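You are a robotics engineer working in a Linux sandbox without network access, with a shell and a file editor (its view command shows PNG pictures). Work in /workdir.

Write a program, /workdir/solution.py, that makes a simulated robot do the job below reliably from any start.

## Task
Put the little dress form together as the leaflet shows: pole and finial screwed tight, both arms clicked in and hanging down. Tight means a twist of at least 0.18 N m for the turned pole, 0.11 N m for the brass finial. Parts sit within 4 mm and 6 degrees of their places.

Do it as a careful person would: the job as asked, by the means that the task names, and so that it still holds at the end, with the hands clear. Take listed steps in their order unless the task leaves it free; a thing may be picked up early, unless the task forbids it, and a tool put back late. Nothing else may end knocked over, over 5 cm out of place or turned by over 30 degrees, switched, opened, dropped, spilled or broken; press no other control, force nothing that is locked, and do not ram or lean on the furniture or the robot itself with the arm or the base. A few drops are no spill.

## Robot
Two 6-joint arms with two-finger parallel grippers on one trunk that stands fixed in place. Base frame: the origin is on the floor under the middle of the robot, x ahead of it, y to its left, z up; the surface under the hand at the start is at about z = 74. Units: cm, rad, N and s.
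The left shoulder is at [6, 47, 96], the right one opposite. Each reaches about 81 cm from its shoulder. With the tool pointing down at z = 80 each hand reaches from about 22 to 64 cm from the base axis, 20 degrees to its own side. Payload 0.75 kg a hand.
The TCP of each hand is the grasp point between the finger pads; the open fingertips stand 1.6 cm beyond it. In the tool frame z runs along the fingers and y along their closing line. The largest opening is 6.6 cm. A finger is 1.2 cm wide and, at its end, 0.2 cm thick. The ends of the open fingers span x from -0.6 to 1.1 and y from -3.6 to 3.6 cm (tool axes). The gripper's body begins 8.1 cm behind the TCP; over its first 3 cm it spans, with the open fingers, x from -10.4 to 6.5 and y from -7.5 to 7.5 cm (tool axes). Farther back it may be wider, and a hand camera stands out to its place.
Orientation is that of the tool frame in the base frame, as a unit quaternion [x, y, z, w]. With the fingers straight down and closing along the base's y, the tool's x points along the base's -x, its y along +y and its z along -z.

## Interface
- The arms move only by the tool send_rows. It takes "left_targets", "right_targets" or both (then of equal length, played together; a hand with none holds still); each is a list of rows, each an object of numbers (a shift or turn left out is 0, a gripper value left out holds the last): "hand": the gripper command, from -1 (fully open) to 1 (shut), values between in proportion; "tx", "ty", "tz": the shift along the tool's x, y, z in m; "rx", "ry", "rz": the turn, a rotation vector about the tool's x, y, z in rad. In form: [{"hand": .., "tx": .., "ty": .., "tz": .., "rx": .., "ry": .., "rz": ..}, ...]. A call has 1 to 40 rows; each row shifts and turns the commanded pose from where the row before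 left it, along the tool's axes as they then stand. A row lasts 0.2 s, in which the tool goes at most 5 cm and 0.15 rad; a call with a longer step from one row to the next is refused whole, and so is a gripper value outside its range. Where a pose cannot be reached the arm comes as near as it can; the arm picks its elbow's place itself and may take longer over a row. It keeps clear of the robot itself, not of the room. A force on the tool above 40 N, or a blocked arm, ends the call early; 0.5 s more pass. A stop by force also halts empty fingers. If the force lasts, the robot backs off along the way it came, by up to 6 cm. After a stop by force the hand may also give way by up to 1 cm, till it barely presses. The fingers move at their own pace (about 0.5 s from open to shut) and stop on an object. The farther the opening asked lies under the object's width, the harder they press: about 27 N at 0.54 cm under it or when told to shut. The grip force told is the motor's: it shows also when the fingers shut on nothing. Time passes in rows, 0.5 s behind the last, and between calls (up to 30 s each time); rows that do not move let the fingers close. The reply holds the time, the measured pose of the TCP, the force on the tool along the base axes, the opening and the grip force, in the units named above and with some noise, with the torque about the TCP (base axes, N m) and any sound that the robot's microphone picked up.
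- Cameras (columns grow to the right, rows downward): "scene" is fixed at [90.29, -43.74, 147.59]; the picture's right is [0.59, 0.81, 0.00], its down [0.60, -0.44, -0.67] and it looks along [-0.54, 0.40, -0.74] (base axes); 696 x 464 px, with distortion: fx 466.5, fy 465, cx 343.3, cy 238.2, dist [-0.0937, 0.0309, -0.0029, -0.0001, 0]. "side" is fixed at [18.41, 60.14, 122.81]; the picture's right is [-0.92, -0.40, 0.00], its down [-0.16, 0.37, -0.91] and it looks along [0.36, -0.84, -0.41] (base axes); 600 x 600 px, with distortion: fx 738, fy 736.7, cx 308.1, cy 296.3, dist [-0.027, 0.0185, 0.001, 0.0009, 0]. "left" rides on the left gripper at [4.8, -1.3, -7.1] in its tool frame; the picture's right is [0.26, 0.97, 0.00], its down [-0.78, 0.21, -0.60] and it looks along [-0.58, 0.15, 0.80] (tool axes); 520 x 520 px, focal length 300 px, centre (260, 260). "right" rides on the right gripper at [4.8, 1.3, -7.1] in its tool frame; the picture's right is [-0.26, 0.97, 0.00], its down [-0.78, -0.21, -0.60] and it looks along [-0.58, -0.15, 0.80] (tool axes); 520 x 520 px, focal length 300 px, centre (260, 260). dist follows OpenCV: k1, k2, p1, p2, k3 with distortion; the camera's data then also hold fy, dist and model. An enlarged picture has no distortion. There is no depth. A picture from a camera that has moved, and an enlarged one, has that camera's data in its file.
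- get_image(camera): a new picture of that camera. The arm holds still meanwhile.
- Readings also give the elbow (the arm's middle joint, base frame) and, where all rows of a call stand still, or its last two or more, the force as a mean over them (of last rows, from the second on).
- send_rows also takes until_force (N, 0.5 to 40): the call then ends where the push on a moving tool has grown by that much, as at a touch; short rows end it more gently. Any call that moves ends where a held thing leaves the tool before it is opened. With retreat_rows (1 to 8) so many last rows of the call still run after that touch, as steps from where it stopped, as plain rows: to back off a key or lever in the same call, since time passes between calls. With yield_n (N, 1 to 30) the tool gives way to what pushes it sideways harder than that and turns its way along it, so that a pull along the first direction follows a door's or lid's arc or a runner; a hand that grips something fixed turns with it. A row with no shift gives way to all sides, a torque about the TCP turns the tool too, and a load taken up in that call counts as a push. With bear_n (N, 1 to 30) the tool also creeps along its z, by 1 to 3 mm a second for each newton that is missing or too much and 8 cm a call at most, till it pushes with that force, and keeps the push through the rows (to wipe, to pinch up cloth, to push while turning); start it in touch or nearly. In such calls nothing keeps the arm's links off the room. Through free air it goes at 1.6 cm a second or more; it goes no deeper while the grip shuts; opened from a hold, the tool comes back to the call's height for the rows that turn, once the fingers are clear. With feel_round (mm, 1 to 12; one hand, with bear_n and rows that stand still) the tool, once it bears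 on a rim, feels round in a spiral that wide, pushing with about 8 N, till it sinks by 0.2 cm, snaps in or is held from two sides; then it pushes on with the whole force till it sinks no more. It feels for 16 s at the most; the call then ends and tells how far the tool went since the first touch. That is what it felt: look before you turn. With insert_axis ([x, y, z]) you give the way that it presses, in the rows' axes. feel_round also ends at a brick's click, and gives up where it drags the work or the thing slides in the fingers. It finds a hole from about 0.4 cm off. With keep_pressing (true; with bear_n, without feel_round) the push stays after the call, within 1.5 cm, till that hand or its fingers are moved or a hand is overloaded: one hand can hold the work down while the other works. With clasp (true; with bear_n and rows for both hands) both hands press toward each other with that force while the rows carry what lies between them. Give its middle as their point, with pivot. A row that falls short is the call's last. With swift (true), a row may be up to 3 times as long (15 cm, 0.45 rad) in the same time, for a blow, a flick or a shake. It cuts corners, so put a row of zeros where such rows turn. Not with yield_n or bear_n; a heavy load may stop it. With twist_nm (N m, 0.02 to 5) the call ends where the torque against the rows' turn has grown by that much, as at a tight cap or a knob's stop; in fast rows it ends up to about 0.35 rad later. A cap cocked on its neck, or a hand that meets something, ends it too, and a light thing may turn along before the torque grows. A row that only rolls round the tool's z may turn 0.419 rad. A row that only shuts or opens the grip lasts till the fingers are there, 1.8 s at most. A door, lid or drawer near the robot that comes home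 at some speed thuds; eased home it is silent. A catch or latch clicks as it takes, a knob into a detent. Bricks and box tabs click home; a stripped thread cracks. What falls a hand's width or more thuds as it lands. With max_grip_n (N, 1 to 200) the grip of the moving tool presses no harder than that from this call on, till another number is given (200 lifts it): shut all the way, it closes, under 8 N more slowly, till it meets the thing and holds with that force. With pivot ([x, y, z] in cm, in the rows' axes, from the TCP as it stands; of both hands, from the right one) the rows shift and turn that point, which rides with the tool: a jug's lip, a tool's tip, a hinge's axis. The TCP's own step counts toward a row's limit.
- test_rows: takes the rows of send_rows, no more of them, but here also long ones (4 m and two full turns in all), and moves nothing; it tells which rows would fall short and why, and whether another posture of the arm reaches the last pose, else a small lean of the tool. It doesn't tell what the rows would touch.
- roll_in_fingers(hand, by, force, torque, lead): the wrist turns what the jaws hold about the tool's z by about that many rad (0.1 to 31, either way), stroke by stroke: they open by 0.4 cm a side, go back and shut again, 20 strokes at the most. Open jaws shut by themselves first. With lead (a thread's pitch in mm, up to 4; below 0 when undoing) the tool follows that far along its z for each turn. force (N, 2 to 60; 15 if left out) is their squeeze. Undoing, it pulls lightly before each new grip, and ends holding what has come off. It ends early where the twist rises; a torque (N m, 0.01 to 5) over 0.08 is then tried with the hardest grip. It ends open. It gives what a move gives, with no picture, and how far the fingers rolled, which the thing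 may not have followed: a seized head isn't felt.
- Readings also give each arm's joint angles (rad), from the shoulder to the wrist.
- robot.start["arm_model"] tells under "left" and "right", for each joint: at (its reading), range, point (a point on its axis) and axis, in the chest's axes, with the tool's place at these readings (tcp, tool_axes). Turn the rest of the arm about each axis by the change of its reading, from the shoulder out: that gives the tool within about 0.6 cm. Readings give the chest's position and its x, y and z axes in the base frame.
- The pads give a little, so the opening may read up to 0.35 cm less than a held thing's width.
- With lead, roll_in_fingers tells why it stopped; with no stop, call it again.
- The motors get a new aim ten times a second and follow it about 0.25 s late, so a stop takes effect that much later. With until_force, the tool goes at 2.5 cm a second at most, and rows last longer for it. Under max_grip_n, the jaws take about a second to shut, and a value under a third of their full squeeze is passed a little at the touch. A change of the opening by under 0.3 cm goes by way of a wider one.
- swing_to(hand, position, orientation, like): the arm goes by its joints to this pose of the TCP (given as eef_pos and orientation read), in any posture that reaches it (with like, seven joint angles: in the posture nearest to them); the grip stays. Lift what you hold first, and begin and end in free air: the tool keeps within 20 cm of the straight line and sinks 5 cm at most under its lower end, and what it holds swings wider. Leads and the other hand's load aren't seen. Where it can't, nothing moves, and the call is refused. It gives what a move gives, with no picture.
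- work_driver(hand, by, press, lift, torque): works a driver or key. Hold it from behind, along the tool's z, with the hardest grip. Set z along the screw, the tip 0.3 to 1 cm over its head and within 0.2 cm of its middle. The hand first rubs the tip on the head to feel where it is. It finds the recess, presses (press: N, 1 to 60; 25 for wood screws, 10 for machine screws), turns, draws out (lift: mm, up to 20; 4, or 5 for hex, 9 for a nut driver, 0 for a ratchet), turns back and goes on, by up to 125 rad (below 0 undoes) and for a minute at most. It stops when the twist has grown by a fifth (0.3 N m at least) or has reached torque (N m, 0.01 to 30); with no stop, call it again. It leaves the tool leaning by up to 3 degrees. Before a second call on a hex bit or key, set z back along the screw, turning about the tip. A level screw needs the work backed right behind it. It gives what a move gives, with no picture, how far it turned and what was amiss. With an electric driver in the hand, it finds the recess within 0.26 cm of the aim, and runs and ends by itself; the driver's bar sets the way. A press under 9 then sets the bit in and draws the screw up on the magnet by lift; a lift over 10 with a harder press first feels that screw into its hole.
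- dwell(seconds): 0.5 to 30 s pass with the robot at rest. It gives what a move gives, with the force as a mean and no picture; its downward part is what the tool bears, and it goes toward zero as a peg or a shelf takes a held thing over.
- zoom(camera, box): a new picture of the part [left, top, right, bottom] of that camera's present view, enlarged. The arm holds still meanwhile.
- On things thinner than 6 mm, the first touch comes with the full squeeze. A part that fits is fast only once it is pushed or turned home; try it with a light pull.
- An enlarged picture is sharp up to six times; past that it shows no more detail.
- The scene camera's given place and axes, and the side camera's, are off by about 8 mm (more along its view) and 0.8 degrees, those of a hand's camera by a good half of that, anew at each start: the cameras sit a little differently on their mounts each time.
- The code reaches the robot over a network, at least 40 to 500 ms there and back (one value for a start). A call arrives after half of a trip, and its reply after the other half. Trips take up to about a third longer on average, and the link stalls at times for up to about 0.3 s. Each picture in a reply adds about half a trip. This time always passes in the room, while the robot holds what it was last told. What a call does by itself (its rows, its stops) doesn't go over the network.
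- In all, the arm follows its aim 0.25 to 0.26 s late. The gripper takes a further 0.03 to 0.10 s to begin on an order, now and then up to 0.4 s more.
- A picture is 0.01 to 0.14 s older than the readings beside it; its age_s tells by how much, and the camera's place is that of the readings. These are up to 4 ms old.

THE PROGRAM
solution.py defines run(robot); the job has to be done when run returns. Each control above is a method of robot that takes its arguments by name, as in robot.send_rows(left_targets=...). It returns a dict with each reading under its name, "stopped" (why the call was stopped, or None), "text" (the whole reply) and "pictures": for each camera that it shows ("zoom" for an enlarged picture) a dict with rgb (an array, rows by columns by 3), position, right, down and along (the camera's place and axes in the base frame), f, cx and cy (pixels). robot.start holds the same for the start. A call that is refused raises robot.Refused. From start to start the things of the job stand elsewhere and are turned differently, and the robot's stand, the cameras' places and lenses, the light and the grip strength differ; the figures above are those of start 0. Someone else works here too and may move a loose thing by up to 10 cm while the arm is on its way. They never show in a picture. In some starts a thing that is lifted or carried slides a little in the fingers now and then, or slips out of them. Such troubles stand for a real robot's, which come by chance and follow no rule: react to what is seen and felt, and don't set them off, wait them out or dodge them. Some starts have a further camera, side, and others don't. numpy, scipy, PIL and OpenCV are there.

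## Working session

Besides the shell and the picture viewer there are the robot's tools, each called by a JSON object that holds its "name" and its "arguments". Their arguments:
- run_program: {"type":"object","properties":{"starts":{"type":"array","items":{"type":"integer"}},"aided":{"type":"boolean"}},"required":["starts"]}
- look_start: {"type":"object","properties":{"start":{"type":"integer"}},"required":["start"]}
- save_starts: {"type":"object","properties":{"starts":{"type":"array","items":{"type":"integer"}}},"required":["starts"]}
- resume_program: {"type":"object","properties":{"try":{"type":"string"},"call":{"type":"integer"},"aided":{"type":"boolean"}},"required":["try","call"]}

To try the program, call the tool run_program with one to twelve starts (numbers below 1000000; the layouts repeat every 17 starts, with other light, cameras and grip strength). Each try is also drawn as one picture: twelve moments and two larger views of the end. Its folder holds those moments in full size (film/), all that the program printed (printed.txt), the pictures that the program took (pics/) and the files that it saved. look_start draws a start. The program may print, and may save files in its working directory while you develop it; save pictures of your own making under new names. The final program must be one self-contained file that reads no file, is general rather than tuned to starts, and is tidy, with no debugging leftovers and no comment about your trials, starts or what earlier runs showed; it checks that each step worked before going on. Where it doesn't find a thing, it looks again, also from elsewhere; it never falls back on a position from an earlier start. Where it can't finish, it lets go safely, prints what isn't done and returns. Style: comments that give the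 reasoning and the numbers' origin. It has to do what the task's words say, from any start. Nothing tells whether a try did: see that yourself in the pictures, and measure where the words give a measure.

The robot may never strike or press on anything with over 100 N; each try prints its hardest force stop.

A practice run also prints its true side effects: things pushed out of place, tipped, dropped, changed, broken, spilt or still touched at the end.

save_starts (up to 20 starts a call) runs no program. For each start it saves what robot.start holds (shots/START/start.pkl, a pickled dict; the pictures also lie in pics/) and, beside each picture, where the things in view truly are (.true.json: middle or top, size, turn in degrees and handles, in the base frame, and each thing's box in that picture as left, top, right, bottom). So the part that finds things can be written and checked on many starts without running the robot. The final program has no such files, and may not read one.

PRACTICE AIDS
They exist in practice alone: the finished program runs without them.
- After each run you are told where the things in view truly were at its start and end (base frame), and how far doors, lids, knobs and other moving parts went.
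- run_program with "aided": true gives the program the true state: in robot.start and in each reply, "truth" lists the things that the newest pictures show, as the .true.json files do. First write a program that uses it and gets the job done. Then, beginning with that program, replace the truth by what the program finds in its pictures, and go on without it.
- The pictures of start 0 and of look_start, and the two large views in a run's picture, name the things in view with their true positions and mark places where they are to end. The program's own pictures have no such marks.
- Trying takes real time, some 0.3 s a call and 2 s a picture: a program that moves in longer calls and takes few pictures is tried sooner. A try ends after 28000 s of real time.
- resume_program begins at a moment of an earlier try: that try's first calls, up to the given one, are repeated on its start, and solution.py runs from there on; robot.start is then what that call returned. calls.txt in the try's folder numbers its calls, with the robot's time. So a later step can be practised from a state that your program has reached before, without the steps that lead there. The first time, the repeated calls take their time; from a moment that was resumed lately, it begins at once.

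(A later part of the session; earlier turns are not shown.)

{"name": "run_program", "arguments": {"starts": [102,103,104,105,106,107,108,109,110,111], "aided": false}}

```text
start 102: the program ran to its end; ended at 692 s after 351 calls; force stops 0; side effects: none; picture: runs/044_start102/film.png
truly, at the start (base frame, cm): iron foot middle [42.3, -12.1, 76.0], turned -92.0 degrees; pin dish middle [54.9, 4.5, 74.7], turned 68.0 degrees; brass collar middle [56.3, -4.2, 74.7], turned 36.0 degrees; linen torso middle [33.9, -28.5, 84.9], turned 128.0 degrees; neck cap middle [31.9, -2.2, 74.5], turned -25.0 degrees; padded arm middle [51.2, -27.0, 74.9], turned -5.0 degrees; padded arm middle [49.1, -21.1, 74.9], turned -180.0 degrees; turned pole middle [47.8, -0.9, 80.3], turned -90.0 degrees; brass finial middle [30.3, -9.9, 75.8], turned -157.0 degrees; full bobbin middle [50.5, 14.7, 74.6], turned -90.0 degrees; cotton reel middle [56.5, 14.7, 76.2], turned -90.0 degrees; full bobbin middle [50.5, 20.0, 74.6], turned -90.0 degrees; cotton reel middle [56.5, 20.0, 76.2], turned -90.0 degrees; full bobbin middle [50.5, 25.3, 74.6], turned -90.0 degrees; satin ribbon reel middle [52.0, -59.2, 77.1], turned 155.0 degrees; cotton reel middle [56.5, 25.3, 76.2], turned -90.0 degrees
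truly, at the end (base frame, cm): iron foot middle [35.4, 13.5, 76.0], turned -98.0 degrees; pin dish middle [35.4, 13.6, 76.9], turned -72.0 degrees; brass collar middle [35.4, 13.5, 83.7], turned 100.0 degrees; linen torso middle [46.7, -47.5, 76.8], turned -138.0 degrees; neck cap middle [31.9, -2.2, 74.5], turned -25.0 degrees; padded arm middle [51.2, -27.0, 74.9], turned -5.0 degrees; padded arm middle [49.1, -21.1, 74.9], turned -180.0 degrees; turned pole middle [35.4, 13.5, 82.9], turned 140.0 degrees; brass finial middle [30.3, -9.9, 75.8], turned -157.0 degrees; full bobbin middle [50.5, 35.9, 74.6], turned -90.0 degrees; full bobbin middle [50.5, 30.6, 74.6], turned -90.0 degrees; cotton reel middle [56.5, 35.9, 76.2], turned -90.0 degrees; full bobbin middle [50.5, 25.3, 74.6], turned -90.0 degrees; cotton reel middle [56.5, 30.6, 76.2], turned -90.0 degrees; satin ribbon reel middle [52.0, -59.2, 77.1], turned 155.0 degrees; cotton reel middle [56.5, 25.3, 76.2], turned -90.0 degrees
Step 5, the torso: no free way for the right arm.
Step 5, the torso: no free way for the right arm.
Step 5, the torso: no free way for the right arm.
Step 5, the torso: no free way for the right arm.
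Step 5, the torso: no free way for the right arm.
While letting go: no free way for the right arm.
While letting go: the right arm was stopped: stopped in row 27 (right hand): the held thing left the tool; the commanded pose is now the measured one.
Not done: 5, the torso; 6, the neck cap; 7, the finial, screwed tight; 8, the first padded arm; 8, the second padded arm; a last look

start 103: the program ran to its end; ended at 1311 s after 720 calls; force stops 0; side effects: none; picture: runs/044_start103/film.png
truly, at the start (base frame, cm): iron foot middle [40.9, 10.0, 76.0], turned -91.0 degrees; pin dish middle [41.6, -3.6, 74.7], turned -158.0 degrees; brass collar middle [60.4, -17.9, 74.7], turned -62.0 degrees; linen torso middle [32.4, -19.4, 85.0], turned -102.0 degrees; neck cap middle [54.2, -1.0, 74.5], turned -90.0 degrees; padded arm middle [48.5, -24.2, 74.9], turned -17.0 degrees; padded arm middle [46.9, -13.2, 74.9], turned -175.0 degrees; turned pole middle [50.8, 6.1, 80.3], turned -72.0 degrees; brass finial middle [37.5, -28.6, 75.8], turned 99.0 degrees; full bobbin middle [50.5, 19.7, 74.6], turned -90.0 degrees; full bobbin middle [50.5, 25.0, 74.6], turned -90.0 degrees; cotton reel middle [56.5, 19.7, 76.2], turned -90.0 degrees; cotton reel middle [56.5, 25.0, 76.2], turned -90.0 degrees; full bobbin middle [50.5, 30.3, 74.6], turned -90.0 degrees; cotton reel middle [56.5, 30.3, 76.2], turned -90.0 degrees; full bobbin middle [50.5, 35.6, 74.6], turned -90.0 degrees
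truly, at the end (base frame, cm): iron foot middle [34.8, 14.2, 76.0], turned -93.0 degrees; pin dish middle [34.9, 14.1, 76.9], turned -146.0 degrees; brass collar middle [34.8, 14.2, 83.7], turned -91.0 degrees; linen torso middle [34.8, 14.2, 95.3], turned 45.0 degrees; neck cap middle [34.8, 14.2, 104.9], turned 64.0 degrees; padded arm middle [39.0, 18.4, 93.5], turned 135.0 degrees; padded arm middle [30.5, 10.1, 93.5], turned -45.0 degrees; turned pole middle [34.8, 14.2, 82.9], turned -90.0 degrees; brass finial middle [34.8, 14.2, 107.2], turned -132.0 degrees; full bobbin middle [50.5, 40.9, 74.6], turned -90.0 degrees; full bobbin middle [50.5, 35.6, 74.6], turned -90.0 degrees; full bobbin middle [50.5, 30.3, 74.6], turned -90.0 degrees; satin ribbon reel middle [52.0, -54.2, 77.1], turned 155.0 degrees; cotton reel middle [56.5, 40.9, 76.2], turned -90.0 degrees; cotton reel middle [56.5, 35.6, 76.2], turned -90.0 degrees; full bobbin middle [50.5, 25.0, 74.6], turned -90.0 degrees
Step 7, the finial, screwed tight: the brass finial is not where it was.
Step 7, the finial, screwed tight: the brass finial is not seen over the linen torso.
The dress form is together.

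start 104: the program ran to its end; ended at 1267 s after 725 calls; force stops 0; side effects: none; picture: runs/044_start104/film.png
truly, at the start (base frame, cm): iron foot middle [34.0, -2.0, 76.0], turned 65.0 degrees; pin dish middle [46.7, 11.2, 74.7], turned -13.0 degrees; brass collar middle [27.4, 9.1, 74.7], turned 69.0 degrees; linen torso middle [31.1, -16.1, 84.9], turned 27.0 degrees; neck cap middle [48.2, 1.7, 74.5], turned 152.0 degrees; padded arm middle [47.2, -23.3, 74.9], turned 12.0 degrees; padded arm middle [49.9, -15.6, 74.9], turned -178.0 degrees; turned pole middle [46.6, -9.7, 80.3], turned -72.0 degrees; brass finial middle [53.5, -8.4, 75.8], turned 99.0 degrees; full bobbin middle [50.5, 19.7, 74.6], turned -90.0 degrees; full bobbin middle [50.5, 25.0, 74.6], turned -90.0 degrees; cotton reel middle [56.5, 19.7, 76.2], turned -90.0 degrees; full bobbin middle [50.5, 30.3, 74.6], turned -90.0 degrees; cotton reel middle [56.5, 25.0, 76.2], turned -90.0 degrees; cotton reel middle [56.5, 30.3, 76.2], turned -90.0 degrees; full bobbin middle [50.5, 35.6, 74.6], turned -90.0 degrees
truly, at the end (base frame, cm): iron foot middle [36.1, 15.2, 76.0], turned -39.0 degrees; pin dish middle [36.2, 15.2, 76.9], turned -138.0 degrees; brass collar middle [36.1, 15.2, 83.7], turned 174.0 degrees; linen torso middle [36.2, 15.2, 95.3], turned -135.0 degrees; neck cap middle [36.2, 15.2, 104.9], turned -85.0 degrees; padded arm middle [40.4, 19.3, 93.5], turned 135.0 degrees; padded arm middle [32.0, 10.9, 93.5], turned -45.0 degrees; turned pole middle [36.1, 15.2, 82.9], turned 50.0 degrees; brass finial middle [36.1, 15.2, 107.2], turned -112.0 degrees; full bobbin middle [50.5, 40.9, 74.6], turned -90.0 degrees; full bobbin middle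 [50.5, 35.6, 74.6], turned -90.0 degrees; full bobbin middle [50.5, 30.3, 74.6], turned -90.0 degrees; satin ribbon reel middle [52.0, -54.2, 77.1], turned 155.0 degrees; cotton reel middle [56.5, 40.9, 76.2], turned -90.0 degrees; cotton reel middle [56.5, 35.6, 76.2], turned -90.0 degrees; full bobbin middle [50.5, 25.0, 74.6], turned -90.0 degrees
Step 7, the finial, screwed tight: the left arm was stopped: stopped in row 1 (left hand): the held thing left the tool; the commanded pose is now the measured one.
The dress form is together.

start 105: the program ran to its end; ended at 1342 s after 763 calls; force stops 0; side effects: none; picture: runs/044_start105/film.png
truly, at the start (base frame, cm): iron foot middle [38.4, 17.1, 76.0], turned 107.0 degrees; pin dish middle [31.9, -0.9, 74.7], turned 126.0 degrees; brass collar middle [39.4, -3.9, 74.7], turned 83.0 degrees; linen torso middle [29.4, -18.7, 85.0], turned -91.0 degrees; neck cap middle [52.0, 1.5, 74.5], turned 96.0 degrees; padded arm middle [44.6, -19.6, 74.9], turned -2.0 degrees; padded arm middle [49.3, -12.1, 74.9], turned -174.0 degrees; turned pole middle [58.4, -0.7, 80.3], turned -78.0 degrees; brass finial middle [61.7, -19.9, 75.8], turned 77.0 degrees; full bobbin middle [50.5, 24.7, 74.6], turned -90.0 degrees; full bobbin middle [50.5, 30.0, 74.6], turned -90.0 degrees; cotton reel middle [56.5, 24.7, 76.2], turned -90.0 degrees; cotton reel middle [56.5, 30.0, 76.2], turned -90.0 degrees; full bobbin middle [50.5, 35.3, 74.6], turned -90.0 degrees; cotton reel middle [56.5, 35.3, 76.2], turned -90.0 degrees; full bobbin middle [50.5, 40.6, 74.6], turned -90.0 degrees
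truly, at the end (base frame, cm): iron foot middle [36.0, 14.1, 76.0], turned 95.0 degrees; pin dish middle [36.0, 14.1, 76.9], turned 130.0 degrees; brass collar middle [36.0, 14.0, 83.7], turned 102.0 degrees; linen torso middle [36.0, 14.1, 95.3], turned 45.0 degrees; neck cap middle [36.1, 14.0, 104.9], turned -112.0 degrees; padded arm middle [40.2, 18.3, 93.5], turned 135.0 degrees; padded arm middle [31.8, 9.9, 93.5], turned -45.0 degrees; turned pole middle [36.0, 14.1, 82.9], turned -78.0 degrees; brass finial middle [36.1, 14.0, 107.2], turned -162.0 degrees; full bobbin middle [50.5, 40.6, 74.6], turned -90.0 degrees; full bobbin middle [50.5, 35.3, 74.6], turned -90.0 degrees; full bobbin middle [50.5, 45.9, 74.6], turned -90.0 degrees; satin ribbon reel middle [52.0, -49.2, 77.1], turned 155.0 degrees; full bobbin middle [50.5, 30.0, 74.6], turned -90.0 degrees; cotton reel middle [56.5, 40.6, 76.2], turned -90.0 degrees; cotton reel middle [56.5, 35.3, 76.2], turned -90.0 degrees
The dress form is together.

start 106: the program ran to its end; ended at 1461 s after 692 calls; force stops 0; side effects: none; picture: runs/044_start106/film.png
truly, at the start (base frame, cm): iron foot middle [43.5, -11.5, 76.0], turned -89.0 degrees; pin dish middle [30.9, 3.8, 74.7], turned -108.0 degrees; brass collar middle [38.6, 4.1, 74.7], turned 24.0 degrees; linen torso middle [31.4, -18.9, 84.9], turned 3.0 degrees; neck cap middle [44.9, 0.5, 74.5], turned 108.0 degrees; padded arm middle [52.8, -30.1, 74.9], turned -1.0 degrees; padded arm middle [51.2, -21.5, 74.9], turned 175.0 degrees; turned pole middle [56.2, -1.3, 80.3], turned -91.0 degrees; brass finial middle [55.8, -12.0, 75.8], turned -31.0 degrees; full bobbin middle [50.5, 14.7, 74.6], turned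 -90.0 degrees; full bobbin middle [50.5, 20.0, 74.6], turned -90.0 degrees; cotton reel middle [56.5, 14.7, 76.2], turned -90.0 degrees; cotton reel middle [56.5, 20.0, 76.2], turned -90.0 degrees; full bobbin middle [50.5, 25.3, 74.6], turned -90.0 degrees; cotton reel middle [56.5, 25.3, 76.2], turned -90.0 degrees; satin ribbon reel middle [52.0, -59.2, 77.1], turned 155.0 degrees
truly, at the end (base frame, cm): iron foot middle [36.8, 17.0, 76.0], turned -152.0 degrees; pin dish middle [36.8, 17.1, 76.9], turned -111.0 degrees; brass collar middle [36.8, 17.0, 83.7], turned 38.0 degrees; linen torso middle [36.8, 17.0, 95.3], turned -151.0 degrees; neck cap middle [36.9, 17.0, 104.9], turned -117.0 degrees; padded arm middle [42.0, 19.9, 93.5], turned 119.0 degrees; padded arm middle [31.6, 14.1, 93.5], turned -61.0 degrees; turned pole middle [36.8, 17.0, 82.9], turned 120.0 degrees; brass finial middle [36.8, 17.1, 107.2], turned 171.0 degrees; full bobbin middle [50.5, 35.9, 74.6], turned -90.0 degrees; full bobbin middle [50.5, 30.6, 74.6], turned -90.0 degrees; full bobbin middle [50.5, 25.3, 74.6], turned -90.0 degrees; cotton reel middle [56.5, 30.6, 76.2], turned -90.0 degrees; cotton reel middle [56.5, 25.3, 76.2], turned -90.0 degrees; full bobbin middle [50.5, 20.0, 74.6], turned -90.0 degrees; satin ribbon reel middle [52.0, -59.2, 77.1], turned 155.0 degrees
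The dress form is together.

start 107: the program ran to its end; ended at 1360 s after 705 calls; force stops 0; side effects: none; picture: runs/044_start107/film.png
truly, at the start (base frame, cm): iron foot middle [46.5, 2.9, 76.0], turned -92.0 degrees; pin dish middle [29.8, 9.8, 74.7], turned 158.0 degrees; brass collar middle [33.5, 1.5, 74.7], turned -173.0 degrees; linen torso middle [33.7, -9.2, 85.0], turned -82.0 degrees; neck cap middle [60.4, 11.6, 74.5], turned -128.0 degrees; padded arm middle [53.6, -13.6, 74.9], turned -16.0 degrees; padded arm middle [49.1, -6.1, 74.9], turned -180.0 degrees; turned pole middle [47.0, 16.6, 80.3], turned -96.0 degrees; brass finial middle [41.6, 13.7, 75.8], turned -114.0 degrees; full bobbin middle [50.5, 29.7, 74.6], turned -90.0 degrees; full bobbin middle [50.5, 35.0, 74.6], turned -90.0 degrees; cotton reel middle [56.5, 29.7, 76.2], turned -90.0 degrees; cotton reel middle [56.5, 35.0, 76.2], turned -90.0 degrees; full bobbin middle [50.5, 40.3, 74.6], turned -90.0 degrees; cotton reel middle [56.5, 40.3, 76.2], turned -90.0 degrees; full bobbin middle [50.5, 45.6, 74.6], turned -90.0 degrees
truly, at the end (base frame, cm): iron foot middle [32.4, 13.8, 76.0], turned -88.0 degrees; pin dish middle [32.4, 13.9, 76.9], turned 156.0 degrees; brass collar middle [32.4, 13.8, 83.7], turned -178.0 degrees; linen torso middle [32.4, 13.9, 95.3], turned 75.0 degrees; neck cap middle [32.5, 13.8, 104.9], turned -4.0 degrees; padded arm middle [30.8, 8.2, 93.5], turned -15.0 degrees; padded arm middle [34.0, 19.6, 93.5], turned 165.0 degrees; turned pole middle [32.4, 13.8, 82.9], turned -138.0 degrees; brass finial middle [32.4, 13.9, 107.2], turned -165.0 degrees; satin ribbon reel middle [52.0, -44.2, 77.1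], turned 155.0 degrees; satin ribbon reel middle [52.0, -48.6, 77.1], turned 155.0 degrees; full bobbin middle [50.5, 40.3, 74.6], turned -90.0 degrees; full bobbin middle [50.5, 35.0, 74.6], turned -90.0 degrees; full bobbin middle [50.5, 45.6, 74.6], turned -90.0 degrees; satin ribbon reel middle [52.0, -53.0, 77.1], turned 154.0 degrees; full bobbin middle [50.5, 29.7, 74.6], turned -90.0 degrees
The dress form is together.

start 108: the program ran to its end; ended at 1487 s after 736 calls; force stops 0; side effects: none; picture: runs/044_start108/film.png
truly, at the start (base frame, cm): iron foot middle [42.4, 3.8, 76.0], turned -92.0 degrees; pin dish middle [48.9, 19.3, 74.7], turned -108.0 degrees; brass collar middle [44.9, -20.1, 74.7], turned 2.0 degrees; linen torso middle [35.0, -9.7, 84.9], turned -95.0 degrees; neck cap middle [36.6, 14.5, 74.5], turned -73.0 degrees; padded arm middle [50.3, -11.9, 74.9], turned 3.0 degrees; padded arm middle [49.1, -6.1, 74.9], turned -180.0 degrees; turned pole middle [55.3, 5.5, 80.3], turned -65.0 degrees; brass finial middle [61.3, 15.3, 75.8], turned -29.0 degrees; full bobbin middle [50.5, 29.7, 74.6], turned -90.0 degrees; cotton reel middle [56.5, 29.7, 76.2], turned -90.0 degrees; full bobbin middle [50.5, 35.0, 74.6], turned -90.0 degrees; cotton reel middle [56.5, 35.0, 76.2], turned -90.0 degrees; full bobbin middle [50.5, 40.3, 74.6], turned -90.0 degrees; cotton reel middle [56.5, 40.3, 76.2], turned -90.0 degrees; full bobbin middle [50.5, 45.6, 74.6], turned -90.0 degrees
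truly, at the end (base frame, cm): iron foot middle [36.2, 15.4, 76.0], turned -123.0 degrees; pin dish middle [36.2, 15.4, 76.9], turned -154.0 degrees; brass collar middle [36.2, 15.4, 83.7], turned 33.0 degrees; linen torso middle [36.2, 15.4, 95.3], turned 90.0 degrees; neck cap middle [36.1, 15.4, 104.9], turned 93.0 degrees; padded arm middle [36.0, 9.4, 93.5], turned 0.0 degrees; padded arm middle [36.1, 21.3, 93.5], turned 180.0 degrees; turned pole middle [36.2, 15.4, 82.9], turned -121.0 degrees; brass finial middle [36.2, 15.4, 107.2], turned 133.0 degrees; satin ribbon reel middle [52.0, -44.2, 77.1], turned 155.0 degrees; full bobbin middle [50.5, 40.3, 74.6], turned -90.0 degrees; satin ribbon reel middle [52.0, -48.6, 77.1], turned 155.0 degrees; full bobbin middle [50.5, 35.0, 74.6], turned -90.0 degrees; full bobbin middle [50.5, 45.6, 74.6], turned -90.0 degrees; full bobbin middle [50.5, 29.7, 74.6], turned -90.0 degrees; satin ribbon reel middle [52.0, -53.0, 77.1], turned 154.0 degrees
Step 1, the iron foot: no free way for the left arm.
Step 1, the iron foot: no free way for the left arm.
Step 1, the iron foot: no free way for the left arm.
The dress form is together.

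start 109: the program ran to its end; ended at 1283 s after 741 calls; force stops 0; side effects: none; picture: runs/044_start109/film.png
truly, at the start (base frame, cm): iron foot middle [45.5, -6.8, 76.0], turned -88.0 degrees; pin dish middle [38.5, 6.9, 74.7], turned -9.0 degrees; brass collar middle [30.4, 6.7, 74.7], turned -91.0 degrees; linen torso middle [31.0, -24.0, 85.0], turned -104.0 degrees; neck cap middle [29.4, -11.2, 74.5], turned 77.0 degrees; padded arm middle [49.4, -27.7, 74.9], turned -3.0 degrees; padded arm middle [47.2, -17.5, 74.9], turned -176.0 degrees; turned pole middle [49.6, 7.3, 80.3], turned -58.0 degrees; brass finial middle [62.6, -6.8, 75.8], turned 6.0 degrees; full bobbin middle [50.5, 19.7, 74.6], turned -90.0 degrees; full bobbin middle [50.5, 25.0, 74.6], turned -90.0 degrees; cotton reel middle [56.5, 19.7, 76.2], turned -90.0 degrees; satin ribbon reel middle [52.0, -54.2, 77.1], turned 155.0 degrees
truly, at the end (base frame, cm): iron foot middle [38.8, 17.5, 76.0], turned 45.0 degrees; pin dish middle [38.8, 17.5, 76.9], turned -9.0 degrees; brass collar middle [38.8, 17.4, 83.7], turned -72.0 degrees; linen torso middle [38.9, 17.4, 95.3], turned -150.0 degrees; neck cap middle [38.9, 17.4, 104.9], turned -14.0 degrees; padded arm middle [44.1, 20.3, 93.5], turned 120.0 degrees; padded arm middle [33.7, 14.5, 93.5], turned -60.0 degrees; turned pole middle [38.8, 17.5, 82.9], turned -69.0 degrees; brass finial middle [38.9, 17.5, 107.2], turned -13.0 degrees; full bobbin middle [50.5, 40.9, 74.6], turned -90.0 degrees; full bobbin middle [50.5, 35.6, 74.6], turned -90.0 degrees; full bobbin middle [50.5, 30.3, 74.6], turned -90.0 degrees; satin ribbon reel middle [52.0, -54.2, 77.1], turned 155.0 degrees; cotton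 reel middle [56.5, 40.9, 76.2], turned -90.0 degrees; cotton reel middle [56.5, 35.6, 76.2], turned -90.0 degrees; full bobbin middle [50.5, 25.0, 74.6], turned -90.0 degrees
The dress form is together.

start 110: the program ran to its end; ended at 1388 s after 686 calls; force stops 0; side effects: none; picture: runs/044_start110/film.png
truly, at the start (base frame, cm): iron foot middle [40.8, 0.0, 76.0], turned -77.0 degrees; pin dish middle [53.0, 11.3, 74.7], turned -101.0 degrees; brass collar middle [60.4, -19.9, 74.7], turned -170.0 degrees; linen torso middle [32.9, -23.5, 84.9], turned 159.0 degrees; neck cap middle [60.3, -14.5, 74.5], turned 111.0 degrees; padded arm middle [48.5, -24.0, 74.9], turned -19.0 degrees; padded arm middle [43.4, -13.4, 74.9], turned -175.0 degrees; turned pole middle [55.1, -2.7, 80.3], turned -68.0 degrees; brass finial middle [43.0, 12.4, 75.8], turned -66.0 degrees; full bobbin middle [50.5, 19.7, 74.6], turned -90.0 degrees; cotton reel middle [56.5, 19.7, 76.2], turned -90.0 degrees; full bobbin middle [50.5, 25.0, 74.6], turned -90.0 degrees; cotton reel middle [56.5, 25.0, 76.2], turned -90.0 degrees; full bobbin middle [50.5, 30.3, 74.6], turned -90.0 degrees; cotton reel middle [56.5, 30.3, 76.2], turned -90.0 degrees; cotton reel middle [56.5, 35.6, 76.2], turned -90.0 degrees
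truly, at the end (base frame, cm): iron foot middle [31.6, 12.6, 76.0], turned -67.0 degrees; pin dish middle [31.6, 12.6, 76.9], turned 16.0 degrees; brass collar middle [31.6, 12.6, 83.7], turned 142.0 degrees; linen torso middle [31.7, 12.6, 95.3], turned -121.0 degrees; neck cap middle [31.7, 12.6, 104.9], turned -144.0 degrees; padded arm middle [34.8, 17.7, 93.5], turned 149.0 degrees; padded arm middle [28.6, 7.6, 93.5], turned -31.0 degrees; turned pole middle [31.6, 12.6, 82.9], turned -78.0 degrees; brass finial middle [31.6, 12.7, 107.2], turned 139.0 degrees; full bobbin middle [50.5, 35.6, 74.6], turned -90.0 degrees; full bobbin middle [50.5, 40.9, 74.6], turned -90.0 degrees; full bobbin middle [50.5, 30.3, 74.6], turned -90.0 degrees; satin ribbon reel middle [52.0, -54.2, 77.1], turned 155.0 degrees; cotton reel middle [56.5, 35.6, 76.2], turned -90.0 degrees; cotton reel middle [56.5, 40.9, 76.2], turned -90.0 degrees; full bobbin middle [50.5, 25.0, 74.6], turned -90.0 degrees
Step 2, the pin dish: the pin dish is not where it was.
The dress form is together.

start 111: the program ran to its end; ended at 1155 s after 678 calls; force stops 0; side effects: none; picture: runs/044_start111/film.png
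truly, at the start (base frame, cm): iron foot middle [48.5, 7.0, 76.0], turned -90.0 degrees; pin dish middle [52.7, 25.3, 74.7], turned 13.0 degrees; brass collar middle [47.3, 16.4, 74.7], turned 72.0 degrees; linen torso middle [38.1, -6.1, 85.0], turned -118.0 degrees; neck cap middle [36.9, 13.1, 74.5], turned -52.0 degrees; padded arm middle [53.0, -11.6, 74.9], turned -10.0 degrees; padded arm middle [57.2, -3.6, 74.9], turned 176.0 degrees; turned pole middle [63.6, 7.3, 80.3], turned -121.0 degrees; brass finial middle [65.4, 17.0, 75.8], turned -133.0 degrees; satin ribbon reel middle [57.0, -48.0, 77.1], turned 154.0 degrees; full bobbin middle [55.5, 34.7, 74.6], turned -90.0 degrees; reel rest middle [57.0, -48.0, 75.0], turned -90.0 degrees; full bobbin middle [55.5, 40.0, 74.6], turned -90.0 degrees; satin ribbon reel middle [57.0, -43.6, 77.1], turned 155.0 degrees; cotton reel middle [61.5, 34.7, 76.2], turned -90.0 degrees; cotton reel middle [61.5, 40.0, 76.2], turned -90.0 degrees
truly, at the end (base frame, cm): iron foot middle [35.5, 13.2, 76.0], turned -105.0 degrees; pin dish middle [35.5, 13.2, 76.9], turned -1.0 degrees; brass collar middle [35.4, 13.3, 83.7], turned 59.0 degrees; linen torso middle [35.5, 13.3, 95.3], turned 44.0 degrees; neck cap middle [35.5, 13.2, 104.9], turned 124.0 degrees; padded arm middle [39.7, 17.4, 93.5], turned 134.0 degrees; padded arm middle [31.1, 9.2, 93.5], turned -46.0 degrees; turned pole middle [35.5, 13.2, 82.9], turned -47.0 degrees; brass finial middle [35.5, 13.2, 107.2], turned -22.0 degrees; satin ribbon reel middle [57.0, -39.2, 77.1], turned 155.0 degrees; satin ribbon reel middle [57.0, -43.6, 77.1], turned 155.0 degrees; satin ribbon reel middle [57.0, -48.0, 77.1], turned 154.0 degrees; full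 bobbin middle [55.5, 40.0, 74.6], turned -90.0 degrees; full bobbin middle [55.5, 34.7, 74.6], turned -90.0 degrees; full bobbin middle [55.5, 45.3, 74.6], turned -90.0 degrees; full bobbin middle [55.5, 50.6, 74.6], turned -90.0 degrees
Step 1, the iron foot: the neck cap is not where it was.
The dress form is together.
```

```bash
cd /workdir; grep -H PRINT runs/044_*/log.txt | cut -c1-260; grep -H "^[0-9]* END" runs/044_*/log.txt; dev/lg 044_start102 300 351 190
```

```text
runs/044_start102/log.txt:337 PRINT Step 5, the torso: no free way for the right arm. ['work', 'f', 'put_torso_on', 'put_on', 'mount', 'go', 'tight_way', 'plan']
runs/044_start102/log.txt:339 PRINT Step 5, the torso: no free way for the right arm. ['free_hand', 'put_back', 'put_down', 'go', 'tight_way', 'plan']
runs/044_start102/log.txt:341 PRINT Step 5, the torso: no free way for the right arm. ['free_hand', 'put_back', 'put_down', 'go', 'tight_way', 'plan']
runs/044_start102/log.txt:343 PRINT Step 5, the torso: no free way for the right arm. ['free_hand', 'put_back', 'put_down', 'go', 'tight_way', 'plan']
runs/044_start102/log.txt:345 PRINT Step 5, the torso: no free way for the right arm. ['free_hand', 'put_back', 'put_down', 'go', 'tight_way', 'plan']
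runs/044_start102/log.txt:350 PRINT While letting go: no free way for the right arm. ['free_hand', 'put_back', 'put_down', 'go', 'tight_way', 'plan']
runs/044_start102/log.txt:351 PRINT While letting go: the right arm was stopped: stopped in row 27 (right hand): the held thing left the tool; the commanded pose is now the measured one. ['<module>', 'run', 'main', 'finish', 'give_up', 'park', 'travel', 'follo
runs/044_start102/log.txt:351 PRINT Not done: 5, the torso; 6, the neck cap; 7, the finial, screwed tight; 8, the first padded arm; 8, the second padded arm; a last look ['<module>', 'run', 'main', 'finish', 'give_up', 'park', 'travel', 'follow']
runs/044_start103/log.txt:406 PRINT Step 7, the finial, screwed tight: the brass finial is not where it was. ['work', 'f', 'screw_finial', 'put_on', 'mount', 'take', 'close_on']
runs/044_start103/log.txt:441 PRINT Step 7, the finial, screwed tight: the brass finial is not seen over the linen torso. ['run', 'main', 'finish', 'work', 'f', 'screw_finial', 'put_on', 'mount']
runs/044_start103/log.txt:720 PRINT The dress form is together. ['f', 'screw_finial', 'put_on', 'mount', 'deliver', 'rate_arrival', 'rate', 'posture']
runs/044_start104/log.txt:450 PRINT Step 7, the finial, screwed tight: the left arm was stopped: stopped in row 1 (left hand): the held thing left the tool; the commanded pose is now the measured one. ['work', 'f', 'screw_finial', 'put_on', 'mount', 'go', 'tra
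runs/044_start104/log.txt:725 PRINT The dress form is together. ['f', 'add_arms', 'hang', 'deliver', 'rate_arrival', 'rate', 'posture']
runs/044_start105/log.txt:763 PRINT The dress form is together. ['f', 'add_arms', 'hang', 'deliver', 'rate_arrival', 'rate', 'posture']
runs/044_start106/log.txt:692 PRINT The dress form is together. ['f', 'add_arms', 'hang', 'deliver', 'rate_arrival', 'rate', 'posture']
runs/044_start107/log.txt:705 PRINT The dress form is together. ['f', 'add_arms', 'hang', 'deliver', 'rate_arrival', 'rate', 'posture']
runs/044_start108/log.txt:88 PRINT Step 1, the iron foot: no free way for the left arm. ['arrange', 'shift', 'put_down', 'go', 'tight_way', 'plan']
runs/044_start108/log.txt:90 PRINT Step 1, the iron foot: no free way for the left arm. ['free_hand', 'put_back', 'put_down', 'go', 'tight_way', 'plan']
runs/044_start108/log.txt:92 PRINT Step 1, the iron foot: no free way for the left arm. ['free_hand', 'put_back', 'put_down', 'go', 'tight_way', 'plan']
runs/044_start108/log.txt:736 PRINT The dress form is together. ['f', 'add_arms', 'hang', 'deliver', 'rate_arrival', 'rate', 'posture']
runs/044_start109/log.txt:741 PRINT The dress form is together. ['arrange', 'fetch_arm', 'choose', 'rate_arrival', 'rate', 'posture']
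runs/044_start110/log.txt:87 PRINT Step 2, the pin dish: the pin dish is not where it was. ['work', 'f', 'put_on', 'mount', 'take', 'close_on']
runs/044_start110/log.txt:686 PRINT The dress form is together. ['f', 'add_arms', 'hang', 'deliver', 'rate_arrival', 'rate', 'posture']
runs/044_start111/log.txt:42 PRINT Step 1, the iron foot: the neck cap is not where it was. ['work', 'f', 'set_foot', 'set_aside', 'shift', 'take', 'close_on']
runs/044_start111/log.txt:678 PRINT The dress form is together. ['f', 'add_arms', 'hang', 'deliver', 'rate_arrival', 'rate', 'posture']
runs/044_start102/log.txt:351 END t 691.7 real 790 cpu 71
runs/044_start103/log.txt:720 END t 1310.9 real 1851 cpu 105
runs/044_start104/log.txt:725 END t 1266.5 real 1842 cpu 105
runs/044_start105/log.txt:763 END t 1341.7 real 1886 cpu 94
runs/044_start106/log.txt:692 END t 1460.7 real 2009 cpu 90
runs/044_start107/log.txt:705 END t 1359.5 real 1928 cpu 100
runs/044_start108/log.txt:736 END t 1487.1 real 2143 cpu 207
runs/044_start109/log.txt:741 END t 1282.9 real 1916 cpu 116
runs/044_start110/log.txt:686 END t 1387.5 real 1963 cpu 106
runs/044_start111/log.txt:678 END t 1154.5 real 1680 cpu 108
300  l feed 35.27 13.72 88.37 F 0 -1 1.3
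301  l feed 35.24 13.74 87.87 F 1 0 1.2
302  l feed 35.27 13.70 87.59 F 1 -1 1.5
303  l feed 35.25 13.70 87.20 F 1 -0 1.4
304  l feed 35.23 13.70 86.72 F 1 -1 0.8
305  l feed 35.25 13.70 86.28 F -0 -1 1.4
306  l feed 35.24 13.69 85.90 F -1 -0 0.9
307  l feed 35.27 13.68 85.63 F -0 -1 1.0
308  l feed 35.23 13.75 85.23 F 0 -2 1.4
309  l feed 35.25 13.74 84.77 F 1 -1 1.2
310  l feed 35.27 13.72 84.66 F 0 -1 7.5
311 v311_right f1219 pole 0.69/1/0.1, collar 0.95/0/0.4, pole 0.69/1/0.1
311 >> standing_out brass collar  -0.08 aside 0.12 cpu 0.0
312  l relax1 35.27 13.72 84.66 F 1 -0 2.0
312 >> let_go left turned pole  
313  l grip1 35.29 13.72 84.65 F -1 -1 1.2 gap 4.09 0.0
314  l follow8 35.16 13.80 89.29 F -0 -0 -1.3
314 >> confirm right brass collar  
315 v315_right f1229 pole 0.78/1/0.4, collar 0.91/2/0.9 d[ 0.04 -0.01 -0.2 ]
315 >> standing_out brass collar  -0.19 aside 0.03 cpu 0.0
316 CHECKPOINT 5 316 t 615.3
316 == STEP 5 5, the torso t 615.3 real 691 cpu 52
317 v317_scene f653 foot 1.01/1/0.6, dish 0.89/1/0.8, torso 0.90/0/0.6, cap 1.01/0/1.0, collar 0.92/2/0.8, finial 0.89/0/1.0, pole 0.86/0/0.4, arm 0.83/0/1.0, arm 0.82/0/1.0
318 v318_side f1280 foot 0.97/0/0.5, dish 0.87/1/0.9, torso 0.92/2/1.0 d[-0.03 -0.08  0.05], cap 0.90/0/0.8, collar 0.73/5/0.9 d[ 0.   -0.01  0.08], pole 0.87/0/0.6, finial 0.89/0/1.0, arm 0
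318 >> arrange padded arm   right cost 1.7 pitch 89 -> [ 34.   9. 100.] cpu 0.4
319 v319_scene f653 foot 1.01/0/0.6, dish 0.88/0/0.8, cap 1.01/0/1.0, torso 0.90/0/0.6, collar 0.92/0/0.8, pole 0.84/0/0.4, finial 0.89/0/1.0, arm 0.84/0/1.0, arm 0.82/0/1.0
320 v320_side f1280 foot 0.96/0/0.5, dish 0.89/0/0.9, torso 0.92/2/1.0, cap 0.91/0/0.8, collar 0.76/1/0.9, pole 0.89/0/0.6, finial 0.90/0/1.0, arm 0.53/4/1.0, arm 0.68/0/1.0
320 >> arrange padded arm   right cost 0.9 pitch 89 -> [ 32.  10. 100.] cpu 0.4
321 v321_scene f653 foot 1.01/0/0.6, dish 0.89/0/0.8, cap 1.01/0/1.0, torso 0.89/0/0.6, collar 0.92/0/0.8, pole 0.84/0/0.4, finial 0.89/0/1.0, arm 0.84/0/1.0, arm 0.81/0/1.0
322 v322_side f1280 foot 0.96/0/0.5, dish 0.87/0/0.9, torso 0.92/2/1.0, cap 0.84/0/0.8, collar 0.77/1/0.9, pole 0.88/0/0.6, finial 0.89/0/1.0, arm 0.52/4/1.0, arm 0.70/0/1.0
322 >> arrange linen torso  right cost 1.5 pitch 80 -> [35. 14. 85.] cpu 1.6
322 >> take linen torso right cost 1.5 pitch 80 -> [35. 14. 85.]
324  r follow58 34.73 -34.06 94.18 F 1 -1 -1.0 q [-0.21  0.37  2.19  1.23  1.69  0.59]
325 v325_right f498 foot 1.00/4/0.5 d[ 0.26 -0.01 -0.23], torso 0.92/9/1.0 d[0.16 0.06 0.18], dish 0.83/3/0.8
326  r follow5 34.65 -34.31 94.37 F -1 -0 -0.4
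327  r grip1 34.65 -34.32 94.40 F -1 0 0.8 gap 4.9 0.0
328  r follow8 34.65 -31.33 93.88 F 2 -1 -1.8
329 v329_right f488 foot 1.01/0/0.4, torso 0.92/4/1.0 d[ 0.07 -0.06  0.12], cap 0.99/1/0.8
330  r feed 34.23 -30.54 93.74 F 2 -0 -0.3
331  r feed 34.21 -30.06 93.64 F 2 -1 2.1
332  r feed 34.19 -29.85 93.62 F 2 -0 2.5
333  r feed 34.08 -29.56 93.53 F 2 -0 1.2
334  r grip1 34.09 -29.53 93.52 F 1 -2 2.8 gap 2.58 33.2
335  r follow8 33.90 -29.50 96.24 F 0 0 -2.7
336 v336_right f435 foot 1.00/0/0.5, dish 0.80/2/0.5, torso 0.95/4/0.5 d[0.14 0.27 0.14]
337  l follow24 32.95 38.69 110.42 F -0 -1 0.3 q [-0.28 -0.47  1.91 -0.02  1.34  0.01]
337 PRINT Step 5, the torso: no free way for the right arm. ['work', 'f', 'put_torso_on', 'put_on', 'mount', 'go', 'tight_way', 'plan']
337 >> recover
337 >> free_hand right
339  r relax1 33.90 -29.52 96.35 F -0 1 -1.3
339 >> put_down right 
339 PRINT Step 5, the torso: no free way for the right arm. ['free_hand', 'put_back', 'put_down', 'go', 'tight_way', 'plan']
339 >> recover
339 >> free_hand right
341  r relax1 33.88 -29.52 96.31 F 3 -0 -2.0
341 >> put_down right 
341 PRINT Step 5, the torso: no free way for the right arm. ['free_hand', 'put_back', 'put_down', 'go', 'tight_way', 'plan']
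341 >> recover
341 >> free_hand right
343  r relax1 33.83 -29.54 96.33 F 2 0 -1.9
343 >> put_down right 
343 PRINT Step 5, the torso: no free way for the right arm. ['free_hand', 'put_back', 'put_down', 'go', 'tight_way', 'plan']
343 >> recover
343 >> free_hand right
345  r relax1 33.74 -29.56 96.29 F 0 1 -1.5
345 >> put_down right 
345 PRINT Step 5, the torso: no free way for the right arm. ['free_hand', 'put_back', 'put_down', 'go', 'tight_way', 'plan']
345 >> free_hand left
347  l relax1 32.95 38.72 110.36 F -1 -0 0.4
348  l grip1 32.96 38.72 110.35 F 2 -2 2.3 gap 5.68 0.2
348 >> free_hand right
350  r relax1 33.71 -29.57 96.28 F 0 -1 -1.9
350 >> put_down right 
350 PRINT While letting go: no free way for the right arm. ['free_hand', 'put_back', 'put_down', 'go', 'tight_way', 'plan']
351 TEXT send_rows heard: thud | stopped in row 27 (right hand): the held thing left the tool; the commanded pose is now the measured one [('heard', 'thud'), ('stopped in row 27 (right hand)
351  r follow35 32.89 -37.07 108.24 F 2 1 2.4 q [ 0.26 -0.39  1.93  0.13  1.39  0.05]
351 PRINT While letting go: the right arm was stopped: stopped in row 27 (right hand): the held thing left the tool; the commanded pose is now the measured one. ['<module>', 'run', 'main', '
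351 PRINT Not done: 5, the torso; 6, the neck cap; 7, the finial, screwed tight; 8, the first padded arm; 8, the second padded arm; a last look ['<module>', 'run', 'main', 'finish', 'give_up
351 END t 691.7 real 790 cpu 71
```

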